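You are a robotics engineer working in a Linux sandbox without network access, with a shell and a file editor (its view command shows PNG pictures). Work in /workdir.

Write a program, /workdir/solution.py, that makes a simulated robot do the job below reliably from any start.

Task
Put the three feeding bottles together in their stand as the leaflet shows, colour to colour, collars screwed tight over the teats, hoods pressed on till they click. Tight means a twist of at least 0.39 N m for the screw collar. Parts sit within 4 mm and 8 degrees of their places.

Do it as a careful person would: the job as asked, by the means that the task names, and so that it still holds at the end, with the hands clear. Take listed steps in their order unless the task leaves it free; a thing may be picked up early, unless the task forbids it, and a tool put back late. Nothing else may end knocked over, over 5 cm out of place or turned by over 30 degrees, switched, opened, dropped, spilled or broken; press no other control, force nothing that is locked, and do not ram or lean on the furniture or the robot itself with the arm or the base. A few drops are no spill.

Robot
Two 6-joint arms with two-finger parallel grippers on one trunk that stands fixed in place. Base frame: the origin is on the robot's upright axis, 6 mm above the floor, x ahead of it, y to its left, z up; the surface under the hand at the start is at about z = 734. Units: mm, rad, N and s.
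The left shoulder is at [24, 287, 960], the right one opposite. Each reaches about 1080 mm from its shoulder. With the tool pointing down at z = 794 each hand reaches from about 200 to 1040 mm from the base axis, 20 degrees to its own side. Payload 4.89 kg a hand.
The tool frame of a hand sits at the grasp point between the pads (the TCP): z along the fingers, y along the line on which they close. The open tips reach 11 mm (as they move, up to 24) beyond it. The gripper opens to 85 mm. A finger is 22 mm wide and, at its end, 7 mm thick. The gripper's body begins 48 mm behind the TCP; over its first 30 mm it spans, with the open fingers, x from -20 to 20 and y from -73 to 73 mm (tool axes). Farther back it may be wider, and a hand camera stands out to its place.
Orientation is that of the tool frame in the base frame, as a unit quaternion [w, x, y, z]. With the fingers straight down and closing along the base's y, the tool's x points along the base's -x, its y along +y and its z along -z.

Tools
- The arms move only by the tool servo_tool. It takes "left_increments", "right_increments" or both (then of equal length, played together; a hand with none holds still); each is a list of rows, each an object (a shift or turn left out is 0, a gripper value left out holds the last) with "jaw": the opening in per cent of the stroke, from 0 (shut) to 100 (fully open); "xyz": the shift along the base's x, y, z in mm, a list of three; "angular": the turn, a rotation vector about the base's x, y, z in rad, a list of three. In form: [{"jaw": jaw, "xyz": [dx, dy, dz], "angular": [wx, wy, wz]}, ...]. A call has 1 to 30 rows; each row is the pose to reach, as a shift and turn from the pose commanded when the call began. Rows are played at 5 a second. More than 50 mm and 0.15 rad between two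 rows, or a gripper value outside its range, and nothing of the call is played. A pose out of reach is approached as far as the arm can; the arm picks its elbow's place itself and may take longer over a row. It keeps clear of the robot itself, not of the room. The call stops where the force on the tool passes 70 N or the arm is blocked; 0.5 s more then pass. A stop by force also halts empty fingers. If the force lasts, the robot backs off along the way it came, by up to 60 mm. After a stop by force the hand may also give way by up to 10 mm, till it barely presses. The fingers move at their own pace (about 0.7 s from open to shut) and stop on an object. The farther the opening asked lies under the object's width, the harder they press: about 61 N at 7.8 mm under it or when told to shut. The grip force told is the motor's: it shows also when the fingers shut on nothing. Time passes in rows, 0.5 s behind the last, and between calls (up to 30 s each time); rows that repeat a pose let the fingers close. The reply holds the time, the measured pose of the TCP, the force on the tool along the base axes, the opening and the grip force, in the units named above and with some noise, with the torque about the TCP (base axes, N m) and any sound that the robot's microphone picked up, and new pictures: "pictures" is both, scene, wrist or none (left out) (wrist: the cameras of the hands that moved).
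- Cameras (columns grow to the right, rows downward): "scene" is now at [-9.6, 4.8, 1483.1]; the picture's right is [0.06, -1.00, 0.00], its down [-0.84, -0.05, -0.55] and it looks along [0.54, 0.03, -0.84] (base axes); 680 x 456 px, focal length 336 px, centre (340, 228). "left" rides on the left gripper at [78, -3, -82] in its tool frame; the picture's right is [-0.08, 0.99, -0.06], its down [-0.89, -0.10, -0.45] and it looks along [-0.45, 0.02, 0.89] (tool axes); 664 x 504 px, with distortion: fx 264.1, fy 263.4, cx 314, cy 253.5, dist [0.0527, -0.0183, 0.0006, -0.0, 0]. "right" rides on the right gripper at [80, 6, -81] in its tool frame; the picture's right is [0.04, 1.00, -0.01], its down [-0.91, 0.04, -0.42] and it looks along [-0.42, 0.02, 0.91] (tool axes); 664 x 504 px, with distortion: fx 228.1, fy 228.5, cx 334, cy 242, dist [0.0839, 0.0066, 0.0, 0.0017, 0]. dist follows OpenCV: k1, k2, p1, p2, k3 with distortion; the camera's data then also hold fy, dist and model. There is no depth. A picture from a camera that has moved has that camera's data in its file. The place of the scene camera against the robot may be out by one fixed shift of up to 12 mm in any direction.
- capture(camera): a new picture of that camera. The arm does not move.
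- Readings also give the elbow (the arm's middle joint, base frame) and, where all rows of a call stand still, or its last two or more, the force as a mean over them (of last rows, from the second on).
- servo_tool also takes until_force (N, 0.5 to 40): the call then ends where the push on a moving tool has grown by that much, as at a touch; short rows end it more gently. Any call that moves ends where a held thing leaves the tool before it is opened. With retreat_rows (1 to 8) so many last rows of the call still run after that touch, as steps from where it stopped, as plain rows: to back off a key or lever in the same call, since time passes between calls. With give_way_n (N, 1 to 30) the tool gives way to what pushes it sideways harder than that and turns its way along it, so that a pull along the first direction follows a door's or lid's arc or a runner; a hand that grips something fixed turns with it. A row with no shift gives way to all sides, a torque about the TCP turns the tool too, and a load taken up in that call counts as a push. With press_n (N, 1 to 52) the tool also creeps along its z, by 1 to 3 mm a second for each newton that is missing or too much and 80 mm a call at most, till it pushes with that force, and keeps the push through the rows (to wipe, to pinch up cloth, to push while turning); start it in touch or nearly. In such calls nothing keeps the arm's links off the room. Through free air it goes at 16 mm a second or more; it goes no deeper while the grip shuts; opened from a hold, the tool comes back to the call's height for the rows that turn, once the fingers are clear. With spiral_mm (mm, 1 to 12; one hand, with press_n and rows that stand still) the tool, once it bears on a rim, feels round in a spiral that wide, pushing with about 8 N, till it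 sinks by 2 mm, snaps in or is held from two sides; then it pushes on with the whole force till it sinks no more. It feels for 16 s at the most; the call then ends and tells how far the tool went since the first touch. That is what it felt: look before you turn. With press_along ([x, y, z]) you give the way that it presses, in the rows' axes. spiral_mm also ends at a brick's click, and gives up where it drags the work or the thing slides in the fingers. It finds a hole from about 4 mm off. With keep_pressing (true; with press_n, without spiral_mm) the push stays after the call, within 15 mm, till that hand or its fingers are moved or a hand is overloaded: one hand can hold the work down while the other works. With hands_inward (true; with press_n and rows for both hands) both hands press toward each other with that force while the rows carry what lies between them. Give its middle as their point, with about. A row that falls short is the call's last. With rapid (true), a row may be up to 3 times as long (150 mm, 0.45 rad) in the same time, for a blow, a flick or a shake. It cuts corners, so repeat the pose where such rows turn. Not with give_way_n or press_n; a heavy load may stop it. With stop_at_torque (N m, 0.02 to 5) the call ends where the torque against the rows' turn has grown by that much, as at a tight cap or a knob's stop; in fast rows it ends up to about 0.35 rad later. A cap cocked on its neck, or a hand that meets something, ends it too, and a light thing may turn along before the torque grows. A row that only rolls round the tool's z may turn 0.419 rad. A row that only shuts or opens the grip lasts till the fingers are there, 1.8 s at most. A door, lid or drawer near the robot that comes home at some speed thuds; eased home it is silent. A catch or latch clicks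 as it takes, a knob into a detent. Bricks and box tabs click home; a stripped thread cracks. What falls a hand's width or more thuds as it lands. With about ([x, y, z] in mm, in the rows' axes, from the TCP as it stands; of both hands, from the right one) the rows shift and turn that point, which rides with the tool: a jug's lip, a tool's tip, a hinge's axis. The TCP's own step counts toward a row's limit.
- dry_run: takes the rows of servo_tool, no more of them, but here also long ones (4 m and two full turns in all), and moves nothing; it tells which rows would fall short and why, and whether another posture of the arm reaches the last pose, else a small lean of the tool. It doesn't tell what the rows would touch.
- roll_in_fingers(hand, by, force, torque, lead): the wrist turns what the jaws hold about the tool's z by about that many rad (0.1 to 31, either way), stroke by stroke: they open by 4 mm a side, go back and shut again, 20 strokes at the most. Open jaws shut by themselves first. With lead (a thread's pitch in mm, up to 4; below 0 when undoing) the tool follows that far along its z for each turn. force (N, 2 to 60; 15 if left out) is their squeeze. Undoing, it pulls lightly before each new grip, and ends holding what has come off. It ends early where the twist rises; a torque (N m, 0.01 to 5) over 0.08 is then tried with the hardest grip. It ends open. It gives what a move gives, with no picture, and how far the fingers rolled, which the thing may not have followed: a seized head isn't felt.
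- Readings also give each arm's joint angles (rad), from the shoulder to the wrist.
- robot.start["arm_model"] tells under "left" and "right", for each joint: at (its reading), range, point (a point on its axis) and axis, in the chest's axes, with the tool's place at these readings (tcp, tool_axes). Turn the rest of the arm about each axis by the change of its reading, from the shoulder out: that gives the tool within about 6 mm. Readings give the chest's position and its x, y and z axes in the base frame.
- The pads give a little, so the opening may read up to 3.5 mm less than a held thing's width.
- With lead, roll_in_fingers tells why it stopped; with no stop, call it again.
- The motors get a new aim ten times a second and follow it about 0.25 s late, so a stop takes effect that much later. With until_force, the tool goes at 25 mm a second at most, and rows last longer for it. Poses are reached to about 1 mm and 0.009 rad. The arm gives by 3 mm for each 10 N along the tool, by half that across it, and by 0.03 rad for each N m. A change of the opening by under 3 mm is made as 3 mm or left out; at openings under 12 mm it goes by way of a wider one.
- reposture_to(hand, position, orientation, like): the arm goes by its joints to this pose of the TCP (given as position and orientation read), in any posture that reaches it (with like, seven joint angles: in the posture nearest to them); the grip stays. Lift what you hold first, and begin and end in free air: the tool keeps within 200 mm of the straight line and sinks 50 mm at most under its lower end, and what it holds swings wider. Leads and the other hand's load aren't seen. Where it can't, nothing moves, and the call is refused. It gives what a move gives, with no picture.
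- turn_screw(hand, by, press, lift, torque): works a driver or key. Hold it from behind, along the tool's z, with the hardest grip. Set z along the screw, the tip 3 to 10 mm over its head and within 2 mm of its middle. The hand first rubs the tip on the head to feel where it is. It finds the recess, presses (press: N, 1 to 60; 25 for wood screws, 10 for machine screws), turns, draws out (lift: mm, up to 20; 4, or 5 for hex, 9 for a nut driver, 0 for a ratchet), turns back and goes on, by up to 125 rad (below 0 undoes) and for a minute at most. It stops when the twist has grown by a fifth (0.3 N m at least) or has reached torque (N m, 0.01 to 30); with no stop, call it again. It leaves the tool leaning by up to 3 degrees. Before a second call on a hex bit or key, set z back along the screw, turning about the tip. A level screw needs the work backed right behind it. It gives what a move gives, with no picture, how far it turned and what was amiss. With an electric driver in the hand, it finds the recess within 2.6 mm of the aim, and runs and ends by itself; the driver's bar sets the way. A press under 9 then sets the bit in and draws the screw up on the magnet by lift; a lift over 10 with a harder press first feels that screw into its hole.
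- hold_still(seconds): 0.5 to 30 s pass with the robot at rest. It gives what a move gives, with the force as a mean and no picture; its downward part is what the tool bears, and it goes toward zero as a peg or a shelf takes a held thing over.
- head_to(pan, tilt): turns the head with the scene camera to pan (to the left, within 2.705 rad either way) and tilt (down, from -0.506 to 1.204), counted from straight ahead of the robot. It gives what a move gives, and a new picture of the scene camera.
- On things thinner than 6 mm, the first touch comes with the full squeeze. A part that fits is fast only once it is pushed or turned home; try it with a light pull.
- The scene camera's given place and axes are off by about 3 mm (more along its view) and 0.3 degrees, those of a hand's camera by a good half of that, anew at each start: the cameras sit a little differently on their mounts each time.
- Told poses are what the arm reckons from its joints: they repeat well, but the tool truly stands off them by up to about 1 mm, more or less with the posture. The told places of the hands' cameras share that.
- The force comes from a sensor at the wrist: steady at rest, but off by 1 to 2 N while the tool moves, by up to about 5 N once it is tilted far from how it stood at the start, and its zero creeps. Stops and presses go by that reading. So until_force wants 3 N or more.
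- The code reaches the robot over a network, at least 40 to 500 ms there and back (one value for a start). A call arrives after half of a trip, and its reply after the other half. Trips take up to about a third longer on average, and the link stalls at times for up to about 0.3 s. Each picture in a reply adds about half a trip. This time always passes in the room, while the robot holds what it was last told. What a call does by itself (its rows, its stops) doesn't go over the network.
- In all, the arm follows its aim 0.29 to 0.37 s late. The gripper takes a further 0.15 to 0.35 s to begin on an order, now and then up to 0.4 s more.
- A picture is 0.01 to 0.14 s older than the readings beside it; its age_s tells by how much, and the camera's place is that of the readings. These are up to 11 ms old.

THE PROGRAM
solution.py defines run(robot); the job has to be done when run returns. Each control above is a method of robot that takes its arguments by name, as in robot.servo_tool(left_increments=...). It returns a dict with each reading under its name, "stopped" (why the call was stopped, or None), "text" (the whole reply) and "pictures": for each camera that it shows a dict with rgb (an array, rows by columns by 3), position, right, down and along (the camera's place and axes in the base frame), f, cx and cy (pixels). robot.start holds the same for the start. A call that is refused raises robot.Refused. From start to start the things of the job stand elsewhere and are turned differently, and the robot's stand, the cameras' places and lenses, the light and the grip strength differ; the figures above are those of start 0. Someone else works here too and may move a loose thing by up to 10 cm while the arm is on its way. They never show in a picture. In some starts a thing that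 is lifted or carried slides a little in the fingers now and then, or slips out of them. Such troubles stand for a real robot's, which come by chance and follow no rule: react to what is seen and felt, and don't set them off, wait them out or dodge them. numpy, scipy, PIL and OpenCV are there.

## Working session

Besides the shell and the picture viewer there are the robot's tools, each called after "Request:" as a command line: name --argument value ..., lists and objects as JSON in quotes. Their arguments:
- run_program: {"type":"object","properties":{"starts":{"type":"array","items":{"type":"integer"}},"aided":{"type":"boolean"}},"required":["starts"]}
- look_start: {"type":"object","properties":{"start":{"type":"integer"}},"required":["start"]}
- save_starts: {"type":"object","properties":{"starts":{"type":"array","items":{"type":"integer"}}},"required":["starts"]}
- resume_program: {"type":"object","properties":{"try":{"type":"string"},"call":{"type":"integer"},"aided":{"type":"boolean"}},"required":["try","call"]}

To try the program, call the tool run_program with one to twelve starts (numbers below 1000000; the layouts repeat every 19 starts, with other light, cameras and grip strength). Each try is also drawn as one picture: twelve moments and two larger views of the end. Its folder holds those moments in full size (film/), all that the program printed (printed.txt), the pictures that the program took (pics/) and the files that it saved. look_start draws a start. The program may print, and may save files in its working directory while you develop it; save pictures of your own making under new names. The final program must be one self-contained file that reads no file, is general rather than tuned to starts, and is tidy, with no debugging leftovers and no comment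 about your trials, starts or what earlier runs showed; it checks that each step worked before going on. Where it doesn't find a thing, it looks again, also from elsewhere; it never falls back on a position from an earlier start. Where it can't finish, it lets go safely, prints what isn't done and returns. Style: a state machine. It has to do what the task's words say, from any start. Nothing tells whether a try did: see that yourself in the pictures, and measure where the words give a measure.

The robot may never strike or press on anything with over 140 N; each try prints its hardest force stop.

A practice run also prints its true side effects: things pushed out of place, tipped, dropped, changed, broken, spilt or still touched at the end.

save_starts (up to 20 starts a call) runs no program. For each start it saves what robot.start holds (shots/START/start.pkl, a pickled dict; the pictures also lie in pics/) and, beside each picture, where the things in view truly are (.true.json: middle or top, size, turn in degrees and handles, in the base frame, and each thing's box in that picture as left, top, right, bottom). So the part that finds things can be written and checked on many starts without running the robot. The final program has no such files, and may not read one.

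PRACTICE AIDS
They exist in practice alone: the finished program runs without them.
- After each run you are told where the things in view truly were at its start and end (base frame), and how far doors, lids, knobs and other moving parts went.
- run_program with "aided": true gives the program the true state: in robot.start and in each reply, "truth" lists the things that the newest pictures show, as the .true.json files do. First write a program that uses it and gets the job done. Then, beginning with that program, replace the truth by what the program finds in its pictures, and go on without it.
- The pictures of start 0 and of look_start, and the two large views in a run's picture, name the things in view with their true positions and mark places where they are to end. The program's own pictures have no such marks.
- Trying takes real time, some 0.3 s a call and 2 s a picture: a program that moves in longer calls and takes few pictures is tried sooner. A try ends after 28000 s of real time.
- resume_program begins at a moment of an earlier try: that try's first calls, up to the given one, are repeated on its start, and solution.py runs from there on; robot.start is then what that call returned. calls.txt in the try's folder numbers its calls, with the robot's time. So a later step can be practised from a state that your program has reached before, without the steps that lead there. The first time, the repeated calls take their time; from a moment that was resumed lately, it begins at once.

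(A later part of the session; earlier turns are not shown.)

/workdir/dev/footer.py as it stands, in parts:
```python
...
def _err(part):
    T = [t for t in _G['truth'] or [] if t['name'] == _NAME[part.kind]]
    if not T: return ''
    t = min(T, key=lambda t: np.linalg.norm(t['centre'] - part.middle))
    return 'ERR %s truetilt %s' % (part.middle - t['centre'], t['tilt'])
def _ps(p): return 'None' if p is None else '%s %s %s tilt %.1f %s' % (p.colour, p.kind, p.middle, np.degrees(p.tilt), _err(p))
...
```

```bash
cd /workdir && grep -v '    \. ' runs/014_start0/log.txt | cut -c1-150 | sed 's/truetilt/tt/' | grep -vE 'found .* tilt|stand \[' | head -120
```

```text
0 t0 == FIND_STAND None None left
15 t38 calib left 0.94 [534.3  11.8 733.5] 1.014 [-0.5  1.2  1.7] [([534.0, 12.0, 748.0], [734.0, 762.0], 1.014)]
26 t71 calib right 0.97 [534.7  12.  733.9] 1.013 [ 2.1 -1.8  1.8] [([534.0, 12.0, 748.0], [734.0, 762.0], 1.014)]
26 t71 == SURVEY None None left
40 t105 found 12 of 12
40 t105 == PICK bottle blue left
45 t127 pose blue bottle [339.1 105.1 782.1] tilt 0.0 ERR [0.1 0.1 0.1] tt 0 1.00
49 t135 == SEAT bottle blue left
51 t139 inhand (array([-0.9,  0.1, -0.2]), 'pitch -0.1', 'ERR [0.2 0.3 0.2] tt 0', '0.98')
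54 t147 slid False 0.99 ERR [ 0.2 -0.3  0.3] tt 0
55 t152 lowered True [ 0.4 -0.2  0.5] 
59 t158 locate blue bottle [533.7   7.5 788.1] tilt 0.0 ERR [0.7 0.5 0.1] tt 0 shift [-0.3  0.7  0. ] 0.9
59 t158 == PICK bottle pink left
63 t166 pose pink bottle [672.4 296.1 782.1] tilt 0.0 ERR [0.4 0.1 0.1] tt 0 1.00
67 t174 == SEAT bottle pink left
69 t180 inhand (array([-0.6,  0.3,  0.8]), 'pitch -0.2', 'ERR [ 0.3  0.5 -0.6] tt 1', '0.96')
72 t188 slid False 0.94 ERR [ 0.2  0.1 -0.8] tt 1
73 t193 lowered True [ 0.2  0.1 -0.3] 
77 t199 locate pink bottle [624.9  -5.2 788.1] tilt 0.0 ERR [-0.1 -0.2  0.1] tt 0 shift [0.4 0.5 0. ] 0.95
77 t199 == PICK bottle green left
81 t207 pose green bottle [438.9 453.2 782.1] tilt 0.0 ERR [-0.1  0.2  0.1] tt 0 0.99
85 t215 == SEAT bottle green left
87 t220 inhand (array([-0.6, -0.1,  0.5]), 'pitch -0.3', 'ERR [ 0.2  0.2 -0.2] tt 0', '0.99')
90 t226 slid False 0.98 ERR [ 0.1 -0.6 -0.1] tt 1
91 t231 lowered True [ 0.3 -0.  -0.3] 
95 t237 locate green bottle [442.7  19.8 788.1] tilt 0.0 ERR [0.7 0.8 0.1] tt 0 shift [-0.6  0.4  0. ] 0.91
95 t237 == PICK teat green left
100 t249 pose amber teat [ 301.4 -245.7  757.4] tilt 0.0 ERR [0.4 0.3 0.4] tt 0 1.00
105 t259 == SEAT teat green left
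107 t263 locate green bottle [442.5  19.6 788.1] tilt 0.0 ERR [0.5 0.6 0.1] tt 0 shift [-0.8  0.2  0. ] 0.91
107 t263 inhand (array([-0.2, -0. ,  0.5]), 'pitch -0.3', 'ERR [ 0.2 -0.2 -0.5] tt 1', '0.93')
110 t268 slid False 0.87 ERR [-0.3 -0.4 -0.5] tt 0
111 t272 lowered True [ 0.7 -0.  -0.8] 
115 t278 locate amber teat [442.7  19.9 854. ] tilt 0.0 ERR [-0.3 -0.1 -0. ] tt 0 shift [0.2 0.2 0. ] 1.0
115 t278 == PICK teat blue left
119 t285 pose amber teat [424.1 200.4 757.4] tilt 0.0 ERR [0.1 0.4 0.4] tt 0 1.00
124 t296 == SEAT teat blue left
126 t300 locate blue bottle [533.5   7.4 788.1] tilt 0.0 ERR [0.5 0.4 0.1] tt 0 shift [-0.2  0.6  0. ] 0.95
126 t300 inhand (array([ 0.6, -0.2,  1.1]), 'pitch 1.8', 'ERR [ 0.3 -0.4 -1. ] tt 0', '0.77')
129 t305 slid False 0.92 ERR [ 0.2 -0.4 -1.4] tt 2
130 t308 lowered True [ 0.6  0.2 -1.5] 
134 t315 locate amber teat [533.7   8.2 854. ] tilt 0.0 ERR [-0.3  0.2 -0. ] tt 0 shift [0.2 0.8 0. ] 0.9
134 t315 == PICK teat pink left
138 t322 pose amber teat [550.2 356.6 757.4] tilt 0.0 ERR [ 0.2 -0.4  0.4] tt 0 1.00
143 t333 == SEAT teat pink left
145 t338 locate pink bottle [625.   -5.3 788.1] tilt 0.0 ERR [-0.  -0.3  0.1] tt 0 shift [0.7 0.7 0. ] 0.95
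145 t338 inhand (array([-0.6, -0.1,  1.4]), 'pitch 1.1', 'ERR [ 1.   0.1 -1.5] tt 0', '0.70')
148 t343 slid False 0.71 ERR [ 1.3 -0.3 -1.2] tt 1
149 t347 lowered True [ 0.4 -0.  -1.8] 
153 t353 locate amber teat [624.6  -5.  854. ] tilt 0.0 ERR [-0.4  0.  -0. ] tt 0 shift [-0.3  0.4  0. ] 1.0
153 t353 == PICK collar pink left
158 t363 pose pink collar [ 291.4 -327.4  745.7] tilt 0.0 ERR [ 0.4 -0.4  0.7] tt 0 0.96
162 t372 == SEAT collar pink left
164 t378 locate amber teat [624.7  -4.9 854. ] tilt 0.0 ERR [-0.3  0.1 -0. ] tt 0 shift [0.4 1.  0. ] 1.0
164 t378 inhand (array([-0.3, -0.1,  1.3]), 'pitch -0.6', 'ERR [ 0.4 -0.7 -0.9] tt 0', '0.88')
167 t384 slid False 0.77 ERR [ 0.8  0.4 -1.1] tt 1
168 t388 lowered True [ 0.2  0.1 -0.6] 
172 t394 locate pink collar [623.1  -3.7 843.5] tilt 0.0 ERR [0.1 0.3 0.5] tt 0 shift [-1.6  1.1  0. ] 0.96
172 t394 == PICK collar blue left
176 t402 pose blue collar [ 552.1 -279.7  745.7] tilt 0.0 ERR [0.1 0.3 0.7] tt 0 0.93
180 t411 == SEAT collar blue left
182 t415 locate amber teat [534.2   8.2 854. ] tilt 0.0 ERR [ 0.2  0.2 -0. ] tt 0 shift [0.1 1.2 0. ] 1.0
182 t415 inhand (array([-1.5, -0.3,  2. ]), 'pitch -3.0', 'ERR [ 0.5 -0.2 -2. ] tt 0', '0.69')
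185 t422 slid False 0.66 ERR [ 0.3 -0.6 -1.3] tt 3
186 t426 lowered True [ 0.1 -0.5 -1.1] 
190 t432 locate blue collar [531.7   9.8 843.5] tilt 0.0 ERR [ 0.7 -0.2  0.5] tt 0 shift [-2.4  1.6  0. ] 0.56
190 t432 == PICK collar green left
194 t439 pose green collar [ 579.7 -211.2  745.7] tilt 0.0 ERR [-0.3 -0.2  0.7] tt 0 0.95
198 t449 == SEAT collar green left
200 t453 locate amber teat [442.6  20.1 854. ] tilt 0.0 ERR [ 0.6  0.1 -0. ] tt 0 shift [-0.5  0.3  0. ] 1.0
200 t453 inhand (array([-1. , -0.2,  1.2]), 'pitch -0.7', 'ERR [ 0.7 -0.6 -1.6] tt 0', '0.77')
203 t460 slid False 0.68 ERR [ 0.4  0.  -1.4] tt 0
204 t463 lowered True [ 0.2 -0.3 -0.7] 
208 t469 locate green collar [441.5  20.8 843.5] tilt 0.0 ERR [ 0.5 -0.2  0.5] tt 0 shift [-1.2  0.7  0. ] 0.54
208 t469 == TIGHTEN tighten pink left
213 t484 locate pink collar [623.   -3.4 843.5] tilt 0.0 ERR [1.  0.6 0.5] tt 0 shift [-0.7  2.4  0. ] 0.94
220 t506 locate pink collar [622.6  -3.2 843.1] tilt 0.0 ERR [-0.4 -0.2  0.1] tt 0 shift [-1.1  2.6 -0.5] 0.82
230 t528 TWIST 0.73
235 t540 == TIGHTEN tighten blue left
238 t546 locate blue collar [531.6   9.8 843.5] tilt 0.0 ERR [ 0.6 -0.2  0.5] tt 0 shift [-2.2  3.1  0. ] 0.76
245 t568 locate blue collar [531.3   9.6 842.7] tilt 0.0 ERR [ 0.3 -0.4 -0.3] tt 0 shift [-2.5  2.8 -0.8] 0.64
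328 t773 TWIST 0.97
333 t785 == TIGHTEN tighten green left
337 t796 locate green collar [442.7  24.1 843.5] tilt 0.0 ERR [0.7 0.1 0.5] tt 0 shift [-0.7  4.5  0. ] 0.54
344 t816 locate green collar [442.8  24.9 843.9] tilt 0.0 ERR [-0.2 -0.1  0.9] tt 0 shift [-0.6  5.3  0.4] 0.69
404 t988 TWIST 0.70
409 t1000 == PICK hood green left
413 t1007 pose green hood [ 408.1 -178.3  757.4] tilt 0.0 ERR [ 0.1 -0.3  0.4] tt 0 0.93
417 t1016 == SEAT hood green left
419 t1020 !! SETBACK the green collar is not where it should be
419 t1020 == RECOVER hood green left
419 t1020 == INSPECT hood green left
423 t1028 progress pink 4 -> 3 0.8
425 t1031 progress blue 4 -> 4 0.58
427 t1034 progress green 4 -> 0 0.27
427 t1034 == SURVEY hood green left
440 t1062 found 2 of 6
457 t1111 found 3 of 6
457 t1111 !! SETBACK no bottle for the green bottle is in sight and in reach
457 t1111 == RECOVER bottle green left
457 t1111 == INSPECT bottle green left
461 t1136 progress pink 3 -> 3 0.82
463 t1139 progress blue 4 -> 0 0.24
465 t1143 progress green 0 -> 0 0.27
465 t1143 == SURVEY bottle green left
478 t1170 found 2 of 9
495 t1222 found 2 of 9
495 t1222 !! SETBACK no bottle for the blue bottle is in sight and in reach
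495 t1222 == RECOVER bottle blue left
495 t1222 == INSPECT bottle blue left
499 t1254 progress pink 3 -> 3 0.86
501 t1258 progress blue 0 -> 0 0.28
503 t1261 progress green 0 -> 0 0.54
503 t1261 == SURVEY bottle blue left
516 t1291 found 2 of 9
533 t1344 found 3 of 9
533 t1344 !! SETBACK no bottle for the blue bottle is in sight and in reach
533 t1344 == END bottle blue left
533 t1344 == SET_DOWN bottle blue left
539 t1384 cpu 127 TRUTH [(' stand', [535.0, 16.0, 748.0], 0, [734.0, 762.0]), ('bottle', [625.0, 1.0, 788.0], 0, [740.0, 836.0]), ('x teat', [625.0, 1
```

```bash
cd /workdir && awk '$1>=214 && $1<=235 || $1>=239 && $1<=275' runs/014_start0/log.txt | cut -c1-175 | sed "s/'//g; s/stopped in row/row/"; python3 - <<'E'
import cv2,numpy as np,glob
ims=[]
for n in (172,190,208,337,419,423,425,427):
    im=cv2.imread(glob.glob(f'runs/014_start0/pics/{n:03d}_*.png')[0]) if glob.glob(f'runs/014_start0/pics/{n:03d}_*.png') else None
    if im is None: print('no',n); continue
    ims.append(cv2.resize(im[90:250,250:410],(320,320),interpolation=cv2.INTER_CUBIC))
print(sorted(glob.glob('runs/014_start0/pics/4[012]*.png')))
while len(ims)%4: ims.append(ims[0]*0)
cv2.imwrite('/tmp/a.png',np.vstack([np.hstack(ims[i:i+4]) for i in range(0,len(ims),4)]))
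E
```

```text
214 t489    . r 14   [624.9  -9.6 913.6] F [ 0.5 -0.4 -1.6] Tz 0.04 g 68.3 0.0 j7 -1.688
215 t495    . r 25  {until_force: 6.0} [624.   -9.7 791.7] F [ 1.5 -1.2 -1.6] Tz 0.12 g 68.3 0.1 j7 -1.688
216 t497    . r 1 jaw  [624.2  -9.8 792. ] F [ 1.2 -1.3 -1.5] Tz 0.08 g 53.6 59.9 j7 -1.688
217 t501    . l 15   [631.   51.4 930.7] F [-0.1  0.2  0.2] Tz -0.02 g 67.7 0.2 j7 1.813
218 t502    . l 1  {pictures: wrist} [631.   51.6 930.9] F [-0.1  0.4  0.4] Tz -0.01 g 67.7 0.0 j7 1.813
219 t504    . l 3   [623.9  -6.  932.1] F [-0.2  0.2  0. ] Tz -0.02 g 67.7 0.2 j7 1.897
220 t506    . l 1  {pictures: wrist} [624.   -5.8 932.3] F [-0.1  0.4  0.4] Tz -0.01 g 67.7 0.1 j7 1.895
220 t506 locate pink collar [622.6  -3.2 843.1] tilt 0.0 ERR [-0.4 -0.2  0.1] truetilt 0 shift [-1.1  2.6 -0.5] 0.82
221 t510    . l 16  {until_force: 6.0} [622.3  -3.1 853.9] F [0.  0.1 0.5] Tz 0.01 g 67.7 0.2 j7 1.901
222 t512    . l 6   [622.5  -3.2 854.1] F [-0.3  0.1  0.5] Tz -0.01 g 68.0 0.1 j7 2.602
223 t514    . l 1   [622.5  -3.2 854.1] F [-0.4  0.2  0.5] Tz -0.01 g 67.7 0.0 j7 2.59
224 t516    . l 1 jaw  [622.6  -3.1 854.3] F [0.  0.1 0.4] Tz -0.01 g 54.7 60.7 j7 2.59
225 t522    . l 24  {press_n: 8, stop_at_torque: 0.3} [622.9  -3.3 853.5] F [ 0.2 -0.2  0.8] Tz 0.12 g 54.7 59.7 j7 1.22 row 24 (left hand): the torque grew by 
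226 t523    . l 2   [623.   -3.3 853.5] F [-0.5  0.2  1.3] Tz 0.1 g 54.7 60.3 j7 1.22
227 t524    . l 1   [623.   -3.4 853.6] F [ 0.1 -0.1  1. ] Tz 0.43 g 54.7 60.5 j7 1.199
228 t526    . l 2   [623.   -3.4 853.6] F [0.6 0.4 0.7] Tz 0.34 g 54.7 60.3 j7 1.196
229 t527    . l 1   [623.   -3.6 853.7] F [ 0.4 -0.8  0.7] Tz 0.69 g 54.7 60.3 j7 1.173
230 t528    . l 2   [622.9  -3.6 853.7] F [ 0.  -0.4  0.6] Tz 0.72 g 54.7 60.2 j7 1.166
230 t528 TWIST 0.73
231 t530    . l 1 jaw  [623.2  -2.  852.6] F [ 0.5  3.4 -1.1] Tz 0.09 g 68.3 0.0 j7 1.148
232 t532    . l 3   [623.6  -3.1 893.2] F [0.1 0.3 0.2] Tz 0.0 g 68.3 0.0 j7 1.148
233 t536    . l 16   [ 419.3  559.7 1054.3] F [0.4 0.  0.2] Tz -0.01 g 68.3 0.0 j7 -0.728
234 t538    . r 1 jaw  [624.2 -10.  792. ] F [ 1.2 -1.4 -2.2] Tz 0.07 g 68.0 0.0 j7 -1.672
235 t540    . r 8   [623.9 -10.1 901.5] F [ 1.  -0.6 -2. ] Tz 0.06 g 68.0 0.0 j7 -1.672
235 t540 == TIGHTEN tighten blue left
239 t550    . r 12   [531.    2.4 911.6] F [ 1.9  0.  -2.1] Tz 0.22 g 68.0 0.2 j7 -0.956
240 t556    . r 25  {until_force: 6.0} [530.3   2.6 790.2] F [ 1.1 -0.1 -2.1] Tz 0.13 g 68.0 0.1 j7 -0.953
241 t558    . r 1 jaw  [530.4   2.5 790.4] F [ 1.3 -0.5 -1.8] Tz 0.15 g 53.2 59.7 j7 -0.955
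242 t563    . l 16   [581.5 -25.  932.3] F [-0.5  0.2  0.5] Tz -0.02 g 68.3 0.1 j7 -0.094
243 t565    . l 1  {pictures: wrist} [581.5 -25.6 931.1] F [-0.1  0.1  0.4] Tz 0.0 g 68.3 0.0 j7 -0.093
244 t567    . l 3   [533.6   6.5 932.2] F [ 0.4 -0.3  0.4] Tz -0.01 g 68.3 0.0 j7 -0.101
245 t568    . l 1  {pictures: wrist} [533.7   6.2 932.1] F [ 0.3 -0.3  0.2] Tz -0.01 g 68.3 0.0 j7 -0.099
245 t568 locate blue collar [531.3   9.6 842.7] tilt 0.0 ERR [ 0.3 -0.4 -0.3] truetilt 0 shift [-2.5  2.8 -0.8] 0.64
246 t573    . l 16  {until_force: 6.0} [531.3  10.1 853.8] F [-0.1  0.   1.1] Tz -0.01 g 68.3 0.1 j7 -0.105
247 t575    . l 6   [531.5   9.7 854.2] F [0.2 0.2 0.4] Tz -0.01 g 68.3 0.0 j7 0.597
248 t576    . l 1   [531.5   9.7 854.2] F [0.2 0.  0.3] Tz -0.01 g 68.3 0.1 j7 0.595
249 t579    . l 1 jaw  [531.4   9.1 854.2] F [-0.5  2.4  3. ] Tz -0.01 g 54.7 59.8 j7 0.597
250 t585    . l 24  {press_n: 8, stop_at_torque: 0.3} [531.7   9.4 853.5] F [-1.4  2.1  7.6] Tz 0.03 g 54.7 60.2 j7 -0.805
251 t587    . l 1 jaw  [531.5   9.6 853.6] F [0.1 0.2 0.6] Tz -0.01 g 68.3 0.0 j7 -0.805
252 t590    . l 11   [531.4   9.  850.2] F [ 0.3 -0.1  0.4] Tz -0.02 g 68.3 0.0 j7 0.604
253 t591    . l 1   [531.4  10.1 853. ] F [-0.2  0.2  0.3] Tz -0.04 g 68.3 0.1 j7 0.599
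254 t594    . l 1 jaw  [531.4   9.8 853.3] F [0.  0.3 0.6] Tz -0.04 g 54.7 60.3 j7 0.599
255 t599    . l 24  {press_n: 8, stop_at_torque: 0.3} [531.8  10.  852.5] F [-2.1  0.9  7.7] Tz 0.01 g 54.7 60.4 j7 -0.808
256 t601    . l 1 jaw  [531.9  10.  852.5] F [0.1 0.  0.5] Tz -0.03 g 68.3 0.2 j7 -0.808
257 t605    . l 11   [530.1   9.5 849.3] F [0.2 0.2 0.4] Tz -0.01 g 68.3 0.1 j7 0.602
258 t606    . l 1   [531.3   9.4 852.5] F [ 0.1 -0.1  0.2] Tz -0.02 g 68.3 0.1 j7 0.599
259 t608    . l 1 jaw  [531.2  10.  852.6] F [-1.6  3.3  6.6] Tz -0.06 g 54.4 59.4 j7 0.597
260 t614    . l 24  {press_n: 8, stop_at_torque: 0.3} [531.5   9.7 852.1] F [0.1 0.6 6.4] Tz 0.03 g 54.4 59.4 j7 -0.799
261 t616    . l 1 jaw  [531.5   9.8 852.2] F [ 0.2 -0.1  0.3] Tz -0.02 g 68.0 0.0 j7 -0.801
262 t619    . l 11   [531.2   9.  849.9] F [-0.4 -0.1  0.4] Tz -0.01 g 68.0 0.0 j7 0.604
263 t620    . l 1   [531.3  10.4 851.6] F [-0.2 -0.1  0.1] Tz -0.02 g 68.0 0.1 j7 0.597
264 t623    . l 1 jaw  [531.2   9.9 851.8] F [-0.4 -0.2  3.1] Tz -0.03 g 54.1 59.8 j7 0.599
265 t629    . l 24  {press_n: 8, stop_at_torque: 0.3} [531.4  10.1 851. ] F [-1.7  0.8  8.1] Tz 0.02 g 54.1 59.8 j7 -0.805
266 t631    . l 1 jaw  [531.5  10.2 851.2] F [-0.2  0.1  0.5] Tz -0.02 g 67.7 0.1 j7 -0.805
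267 t635    . l 11   [531.    9.6 848.5] F [-0.6  0.5  1.3] Tz -0.05 g 67.7 0.0 j7 0.6
268 t636    . l 1   [531.9   8.8 850.2] F [-0.3 -0.1  0.3] Tz -0.02 g 67.7 0.1 j7 0.595
269 t638    . l 1 jaw  [531.7   9.4 850.9] F [ 0.  -2.3  0.3] Tz 0.02 g 53.6 59.8 j7 0.593
270 t644    . l 24  {press_n: 8, stop_at_torque: 0.3} [531.7   8.6 849.7] F [-3.4  1.4 12.2] Tz 0.01 g 53.6 59.6 j7 -0.801
271 t646    . l 1 jaw  [531.3   9.  850. ] F [-0.2  0.   0.4] Tz -0.01 g 68.3 0.0 j7 -0.803
272 t650    . l 11   [531.2   9.8 848.1] F [0.  0.1 0.2] Tz -0.02 g 68.3 0.0 j7 0.6
273 t651    . l 1   [531.2   9.7 850.3] F [-0.2  0.2  0.4] Tz -0.03 g 68.3 0.1 j7 0.597
274 t653    . l 1 jaw  [531.2   9.4 850.5] F [ 0.  -0.2  0.5] Tz -0.04 g 54.1 58.7 j7 0.597
275 t659    . l 24  {press_n: 8, stop_at_torque: 0.3} [531.4   9.5 849.4] F [-0.1  2.2  7.5] Tz -0.04 g 54.1 59.5 j7 -0.805
no 172
no 208
no 337
no 419
no 423
no 425
no 427
[]
```

View /tmp/a.png

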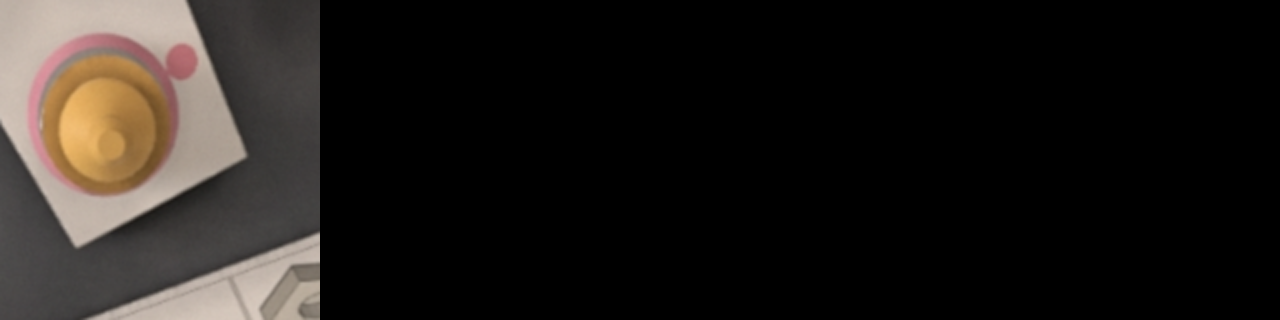

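```bash
cd /workdir && ls && ls src dev runs keep && wc -l src/*
```

```text
dev
keep
pics
runs
shots
solution.py
src
start0
dev:
__pycache__
base.py
build.sh
cam.py
collect.py
data.py
footer.py
lib.py
mont.py
sol.py
t1.py
t2.py
t3.py
t4.py
t5.py
t6.py
t7.py
t8.py
t9.py
tile.py

keep:
c1
c11
c15
c4
c6
c7
cal.pkl
r002
r003

runs:
002_start0
003_start0
004_start0
005_start0
006_start0
007_start0
008_start0
009_start0
011_start1
011_start11
011_start15
011_start4
011_start6
011_start7
012_start0
013_start0
014_start0
014_start7

src:
00_head.py
10_hand.py
20_view.py
25_stand.py
27_leaflet.py
30_shape.py
35_part.py
40_arm.py
45_grasp.py
50_bench.py
60_job.py
   80 src/00_head.py
  106 src/10_hand.py
  188 src/20_view.py
  118 src/25_stand.py
   38 src/27_leaflet.py
   70 src/30_shape.py
  184 src/35_part.py
  102 src/40_arm.py
   96 src/45_grasp.py
  159 src/50_bench.py
  424 src/60_job.py
 1565 total
```

```bash
cd /workdir && cat src/00_head* src/10_hand* src/20_view*
```

```text
"""Assemble three feeding bottles in their stand with two arms.

The job runs as a state machine (class Job). In the leaflet's order it sets the bottles
into their wells, lays the teats on, screws the collars down, tightens each one while the
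other hand holds the bottle, and presses the hoods on. Units: mm, rad, N and N m.
"""
from dataclasses import dataclass, field, replace
from enum import Enum, auto
from itertools import product, takewhile

import cv2
import numpy as np
from scipy.spatial.transform import Rotation

UP = np.array([0.0, 0.0, 1.0])
TABLE_GUESS = 740.0
FULL_GAP = 85.0

# Hues in degrees, once the grey of the room is balanced out.
HUES = {"pink": -8.0, "blue": -152.0, "green": 118.0, "amber": 34.0}
COLOURS = ("pink", "blue", "green")

# The stand at scale 1, in its own frame. The scale of the set is measured.
STAND_HALF = np.array([140.0, 46.0])
STAND_HEIGHT = 28.0
WELL_X = {"pink": -90.0, "blue": 0.0, "green": 90.0}
WELL_Y, WELL_RADIUS = 5.0, 28.3
DOT_Y, DOT_RADIUS = -35.5, 7.0

# The tilts, in degrees, at which each kind of part can come to rest.
RESTING_TILTS = {"bottle": (0, 90, 180), "teat": (0, 52, 113), "collar": (0, 90, 180), "hood": (0, 90, 180)}

# The leaflet's steps, and at scale 1 how high over the table each one leaves a part's foot.
STEPS = ("bottle", "teat", "collar", "tighten", "hood", "click")
FOOT_HEIGHT = {"bottle": 6.0, "teat": 95.3, "collar": 96.5, "tighten": 89.7, "hood": 108.5, "click": 107.0}
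PART_OF = {"tighten": "collar", "click": "hood"}

PITCH_RANGE = np.radians([-62.0, 40.0])
HOLDING_PITCHES = np.radians([-74.0, -68.0, -62.0, 54.0, 59.0, 64.0])
THREAD_PITCH = 3.0
TIGHT, TIGHT_ENOUGH = 0.65, 0.47


class Setback(Exception):
    """A step did not go as planned."""


def unit(v):
    return v / np.maximum(np.linalg.norm(v, axis=-1, keepdims=True), 1e-9)


def heading(angle):
    """The level unit vector, or vectors, at this angle from the x axis."""
    return np.stack([np.cos(angle), np.sin(angle), np.zeros_like(angle)], axis=-1)


def wrap(angle):
    return (angle + np.pi) % (2 * np.pi) - np.pi


def at_height(point, z):
    return np.array([point[0], point[1], z])


def level_distance(a, b):
    return float(np.hypot(a[0] - b[0], a[1] - b[1]))
def on_table(point):
    """Whether a point lies in the area ahead of the robot where things are looked for."""
    return 180 < point[0] < 1050 and abs(point[1]) < 780


def box_distance(beyond):
    """The signed distance from a box, given how far a point lies beyond each pair of its faces."""
    return np.linalg.norm(np.maximum(beyond, 0), axis=-1) + np.minimum(beyond.max(axis=-1), 0)


def first(items):
    return items[0]


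# ---------------------------------------------------------------- the robot's geometry

def finger_reach(gap):
    """How far the fingertips stand beyond the TCP at this opening."""
    return np.sqrt(57.15 ** 2 - (gap / 2 - 5) ** 2) - 32.3


@dataclass(eq=False)
class Hand:
    """A pose of a gripper: the TCP, the tool's axes as rows, and the opening."""
    position: np.ndarray
    axes: np.ndarray
    gap: float

    @classmethod
    def at(cls, position, yaw, pitch=0.0, gap=FULL_GAP):
        """Fingers down, closing on the level, the camera facing along yaw. pitch swings the tips that way."""
        ahead, c, s = heading(yaw), np.cos(pitch), np.sin(pitch)
        axes = [-c * ahead - s * UP, heading(yaw + np.pi / 2), s * ahead - c * UP]
        return cls(np.array(position, float), np.array(axes), gap)

    @property
    def yaw(self):
        return float(np.arctan2(-self.axes[1, 0], self.axes[1, 1]))

    @property
    def pitch(self):
        return float(np.arctan2(-self.axes[0, 2], -self.axes[2, 2]))

    def shifted(self, shift):
        return replace(self, position=self.position + shift)

    def turned(self, angle):
        return Hand.at(self.position, self.yaw + angle, self.pitch, self.gap)

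    def to_local(self, points):
        return (points - self.position) @ self.axes.T

    def to_base(self, local):
        return self.position + local @ self.axes

    def spheres(self):
        """Spheres, as rows of centre and radius, that wrap the fingers, the body and the camera."""
        half, tip = self.gap / 2, finger_reach(self.gap)
        finger = np.array([(6, half + 3, tip - 5, 5.5), (-6, half + 3, tip - 5, 5.5), (5, half + 6, tip - 20, 8),
                           (-5, half + 6, tip - 20, 8), (0, half + 11, tip - 34, 14), (0, half + 15, tip - 52, 19)])
        body = [(0, 0, -68, 21), (0, 28, -68, 21), (0, -28, -68, 21), (0, 0, -108, 40), (0, 0, -145, 42),
                (0, 0, -190, 42), (55, 0, -100, 17), (84, 0, -98, 18)]
        local = np.vstack([finger, finger * [1, -1, 1, 1], body])
        return np.column_stack([self.to_base(local[:, :3]), local[:, 3]])


class Linkage:
    """The geometry of one arm, with its elbow up and its wrist as it starts."""
    UPPER_ARM, FOREARM, OFFSET, WRIST, TOOL = 425.0, 392.0, 134.0, 100.0, 242.0
    SPAN = (135.0, 811.0)
    ROLL = 2.95

    def __init__(self, base):
        self.base = base
        self.inwards = -np.sign(base[1])

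    def azimuth(self, hand):
        """The direction in which the arm extends. It is also the yaw in the middle of the wrist's range."""
        x, y, _ = hand.position - self.TOOL * hand.axes[2] - self.base
        return float(np.arctan2(y, x) - self.inwards * np.arcsin(self.OFFSET / max(np.hypot(x, y), self.OFFSET)))

    def unwound_yaw(self, hand):
        return self.azimuth(hand) + wrap(hand.yaw - self.azimuth(hand))

    def wrist(self, hand):
        """The wrist's place in the arm's plane, that plane's normal, and the wrist's middle axis."""
        aside = heading(self.azimuth(hand) + np.pi / 2)
        back = unit(np.cross(aside, hand.axes[2]))
        aside *= self.inwards
        return hand.position - self.TOOL * hand.axes[2] + self.WRIST * back - self.OFFSET * aside, aside, back

    def slack(self, hand):
        """Roughly how many mm a pose lies within the arm's reach; negative beyond it."""
        wrist, aside, back = self.wrist(hand)
        span = np.linalg.norm(wrist - self.base)
        ahead = (wrist - self.base) @ heading(self.azimuth(hand))
        roll = np.arccos(np.clip(hand.axes[0] @ back, -1, 1))
        bend = np.arccos(min(abs(hand.axes[2] @ aside), 1.0))
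        return float(min(self.SPAN[1] - span, span - self.SPAN[0], ahead - 90,
                         300 * (self.ROLL - roll), 300 * (bend - 0.3)))

    def spheres(self, hand):
        """Spheres that wrap the forearm, the wrist and the hand."""
        wrist, aside, back = self.wrist(hand)
        span, along = np.linalg.norm(wrist - self.base), unit(wrist - self.base)
        foot = (self.UPPER_ARM ** 2 - self.FOREARM ** 2 + span ** 2) / (2 * span)
        rise = np.sqrt(max(self.UPPER_ARM ** 2 - foot ** 2, 0.0))
        elbow = self.base + foot * along + rise * unit(UP - along[2] * along)
        bend = wrist + self.OFFSET * aside
        centres = np.vstack([np.linspace(elbow, wrist, 10), wrist + np.outer([-15, 35, 85], aside),
                             bend + np.outer([20, -20, -60, -100], back),
                             hand.position - (self.TOOL + 22) * hand.axes[2]])
        return np.vstack([np.column_stack([centres, np.full(len(centres), 47.0)]), hand.spheres()])


def gap_between(spheres, others):
    apart = np.linalg.norm(spheres[:, None, :3] - others[None, :, :3], axis=-1)
    return float((apart - spheres[:, None, 3] - others[None, :, 3]).min())




# ---------------------------------------------------------------- pictures

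class View:
    """A picture with its camera's model, and with the hand that the camera rides on, if any."""

    def __init__(self, picture, hand=None, mount_error=np.zeros(6)):
        self.hand = hand
        self.told_position = np.array(picture["position"], float)
        self.told_axes = np.array([picture[k] for k in ("right", "down", "along")], float)
        self.position, self.axes = self.mounted(mount_error)
        self.focal = np.array([picture["f"], picture.get("fy", picture["f"])], float)
        self.centre = np.array([picture["cx"], picture["cy"]], float)
        self.distortion = np.array(picture.get("dist", np.zeros(5)), float)
        rgb = cv2.GaussianBlur(np.asarray(picture["rgb"], np.float32), (0, 0), 0.7)
        red, green, blue = cv2.split(rgb / self.grey_of(rgb))
        self.size = np.array(red.shape[::-1])
        self.light = (red + green + blue) / 3
        self.chroma = (red - (green + blue) / 2, (green - blue) * np.float32(0.866))
        self.channels = {"light": self.light, "dark": -self.light}
        self.tints = {}

    @staticmethod
    def grey_of(rgb):
        """The colour cast, taken from the commonest of the dull colours."""
        pixels = rgb[::4, ::4].reshape(-1, 3)
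        level = pixels.mean(axis=1)
        usable = (level > 35) & (pixels.max(axis=1) < 245)
        if not usable.any():
            return np.ones(3, np.float32)
        casts = pixels[usable] / level[usable, None]
        grey = np.median(casts, axis=0)
        for _ in range(4):
            spread = np.abs(casts - grey).sum(axis=1)
            grey = np.median(casts[spread <= np.quantile(spread, 0.6)], axis=0)
        return grey

    def mounted(self, error):
        """The camera's place and axes, given a shift and a turn in its own axes."""
        return (self.told_position + error[:3] @ self.told_axes,
                Rotation.from_rotvec(error[3:]).as_matrix().T @ self.told_axes)

    def project(self, points, mount_error=None):
        position, axes = (self.position, self.axes) if mount_error is None else self.mounted(mount_error)
        local = (points - position) @ axes.T
        depth = np.maximum(local[..., 2], 0.45 * np.hypot(local[..., 0], local[..., 1]) + 1e-6)
        x, y = local[..., 0] / depth, local[..., 1] / depth
        k1, k2, p1, p2, k3 = self.distortion
        r2 = x * x + y * y
        gain = np.where(depth > local[..., 2], 2.0, 1 + r2 * (k1 + r2 * (k2 + r2 * k3)))
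        bent = np.stack([x * gain + 2 * p1 * x * y + p2 * (r2 + 2 * x * x),
                         y * gain + 2 * p2 * x * y + p1 * (r2 + 2 * y * y)], axis=-1)
        return bent * self.focal + self.centre

    def on_level(self, pixel, z):
        """The point at height z that shows at this pixel."""
        plain = ((np.asarray(pixel, float) - self.centre) / self.focal).reshape(1, 1, 2)
        ray = np.append(cv2.undistortPoints(plain, np.eye(3), self.distortion), 1.0) @ self.axes
        return self.position + ray * (z - self.position[2]) / min(ray[2], -1e-3)

    def shows(self, pixels, margin=2.0):
        return ((pixels >= margin) & (pixels <= self.size - 1 - margin)).all(axis=-1)

    def hides(self, points):
        """Which of the points lie behind the camera's own gripper."""
        hidden = np.zeros(points.shape[:-1], bool)
        if self.hand is not None:
            eye, local = self.hand.to_local(self.position), self.hand.to_local(points)
            for x in (19.0, 11.0, 4.0, -4.0, -11.0):
                share = (eye[0] - x) / np.maximum(eye[0] - local[..., 0], 1e-6)
                _, y, z = np.moveaxis(eye + share[..., None] * (local - eye), -1, 0)
                out, back = np.abs(y) - self.hand.gap / 2, finger_reach(self.hand.gap) - z
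                finger = (back > (-2 if x < 12 else 32)) & (out > -1.5) & (out < 10 + 0.55 * back)
                hidden |= (share < 1) & (finger | (z < -50) & (out < 35))
        return hidden

    def sees(self, points):
        return self.shows(self.project(points)) & ~self.hides(points)

    def pixels_per_mm(self, point):
        return self.focal[0] / max((point - self.position) @ self.axes[2], 20.0)

    def channel(self, name):
        """Brightness, darkness, or the strength of one of the hues."""
        if name not in self.channels:
            c, s = np.float32(heading(np.radians(HUES[name]))[:2])
            a, b = self.chroma
            self.channels[name] = np.maximum(a * c + b * s - np.abs(b * c - a * s), -4)
        return self.channels[name]

    def tint(self, colour):
        """From 0 to 1, how plainly each pixel has this colour and no other."""
        if colour not in self.tints:
            strength = self.channel(colour)
            strongest = strength >= np.max([self.channel(other) for other in HUES], axis=0)
            full = 0.45 if colour == "amber" else 0.22
            self.tints[colour] = np.clip(1.25 * strength * strongest / (self.light + 15) / full - 0.25, 0, 1)
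        return self.tints[colour]

    def blobs(self, colour, z):
        """The middle pixels of the patches of this colour that could be a part at height z."""
        _, _, stats, middles = cv2.connectedComponentsWithStats(np.uint8(self.tint(colour) > 0.45))
        return [middle for middle, area in zip(middles[1:], stats[1:, cv2.CC_STAT_AREA])
                if area > 15 and 60 < area / self.pixels_per_mm(self.on_level(middle, z)) ** 2 < 12000]

    def sample(self, image, pixels, outside=0.0):
        pixels = np.asarray(pixels, np.float32)
        grid = pixels.reshape(len(pixels), -1, 2)
        values = cv2.remap(image, grid, None, cv2.INTER_LINEAR, borderValue=float(outside))
        return values.reshape(pixels.shape[:-1])

    def find_edges(self, channel, pixels, normals, reach):
        """Along each normal, how far off the channel falls most steeply, and how steeply."""
        steps = np.arange(-np.ceil(reach) - 1.5, np.ceil(reach) + 1.6, 0.5)
        lines = pixels[:, None] + steps[:, None] * normals[:, None]
        aside = normals[:, None, ::-1] * [1, -1]
        profile = sum(self.sample(self.channel(channel), lines + k * aside) for k in (-1, 0, 1)) / 3
        fall, steps = (profile[:, :-4] - profile[:, 4:]) / 2, steps[2:-2]
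        before, middle, after = fall[:, :-2], fall[:, 1:-1], fall[:, 2:]
        peaks = np.where((middle >= before) & (middle > after), middle, 0.0)
        best = np.argmax(peaks * (1 - 0.5 * (steps[1:-1] / steps[-1]) ** 2), axis=1)
        before, middle, after = (v[np.arange(len(best)), best] for v in (before, peaks, after))
        shift = np.clip(0.25 * (after - before) / np.maximum(2 * middle - before - after, 1e-3), -0.25, 0.25)
        whole = self.shows(lines[:, 0]) & self.shows(lines[:, -1])
        return steps[best + 1] + shift, np.where(whole, middle, 0.0)


def correlate(image, pattern, window):
    """The normalised correlation with a pattern, within its window, at each place in an image."""
    image, window = np.float32(image), np.float32(window)
    pattern = np.float32(window * (pattern - (pattern * window).sum() / window.sum()))
    match, total, squares = (cv2.matchTemplate(a, b, cv2.TM_CCORR)
                             for a, b in ((image, pattern), (image, window), (image ** 2, window)))
    variance = squares - total ** 2 / window.sum() + 0.01 * window.sum()
    return match / np.sqrt(variance * (pattern ** 2).sum() + 1e-6)


@dataclass
class Outline:
    """Edge points of a model, in its own frame, across which a channel falls off outwards."""
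    channel: str
    points: np.ndarray
    tangents: np.ndarray
    outwards: np.ndarray
    steepness: float


def fit_outlines(model, views, start, spread, reaches):
    """Move a model's parameters until its outlines lie on the edges in the pictures.

    spread tells how far each parameter may stray from start (0 holds it), and reaches how
    many pixels away edges are sought in each round. Returns the parameters and the share
    of the outlines in view that ended on an edge.
    """
    values, spread = np.array(start, float), np.asarray(spread, float)
    free = np.flatnonzero(spread)
    share = 0.0
    for reach in reaches:
        slopes, offsets, weights, in_view = [], [], [], 0
        for view in views:
            for line in model.outlines(values, view):
                if len(line.points) == 0:
                    continue
                pixels = model.project(values, view, line.points)
                along = model.project(values, view, line.points + 0.1 * line.tangents) - pixels
                out = model.project(values, view, line.points + 0.1 * line.outwards) - pixels
                normals = unit(along[:, ::-1] * [1, -1])
                normals *= np.sign((normals * out).sum(axis=1, keepdims=True))
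                offset, steepness = view.find_edges(line.channel, pixels, normals, reach)
                nudged = [model.project(values + 1e-3 * spread * (np.arange(len(values)) == k), view, line.points)
                          for k in free]
                slopes.append(np.stack([((moved - pixels) * normals).sum(axis=1) / 1e-3 for moved in nudged], axis=1))
                offsets.append(offset)
                weights.append(np.clip(steepness / line.steepness - 0.5, 0.0, 1.0))
                in_view += view.shows(pixels, reach + 4).sum()
        if in_view < 8:
            return values, 0.0
        slopes, offsets, weights = np.vstack(slopes), np.concatenate(offsets), np.concatenate(weights)
        strayed = (values - start)[free] / spread[free]
        step = np.zeros(len(free))
        for width in np.geomspace(reach, max(reach / 4, 0.5), 5):
            robust = weights / (1 + ((offsets - slopes @ step) / width) ** 2) ** 2
            step = np.linalg.solve((slopes.T * robust) @ slopes + np.eye(len(free)),
                                   (slopes.T * robust) @ offsets - strayed)
        values[free] += step * spread[free]
        share = ((weights > 0.1) & (np.abs(offsets - slopes @ step) < 1.0)).sum() / in_view
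    return values, min(float(share), 1.0)
```

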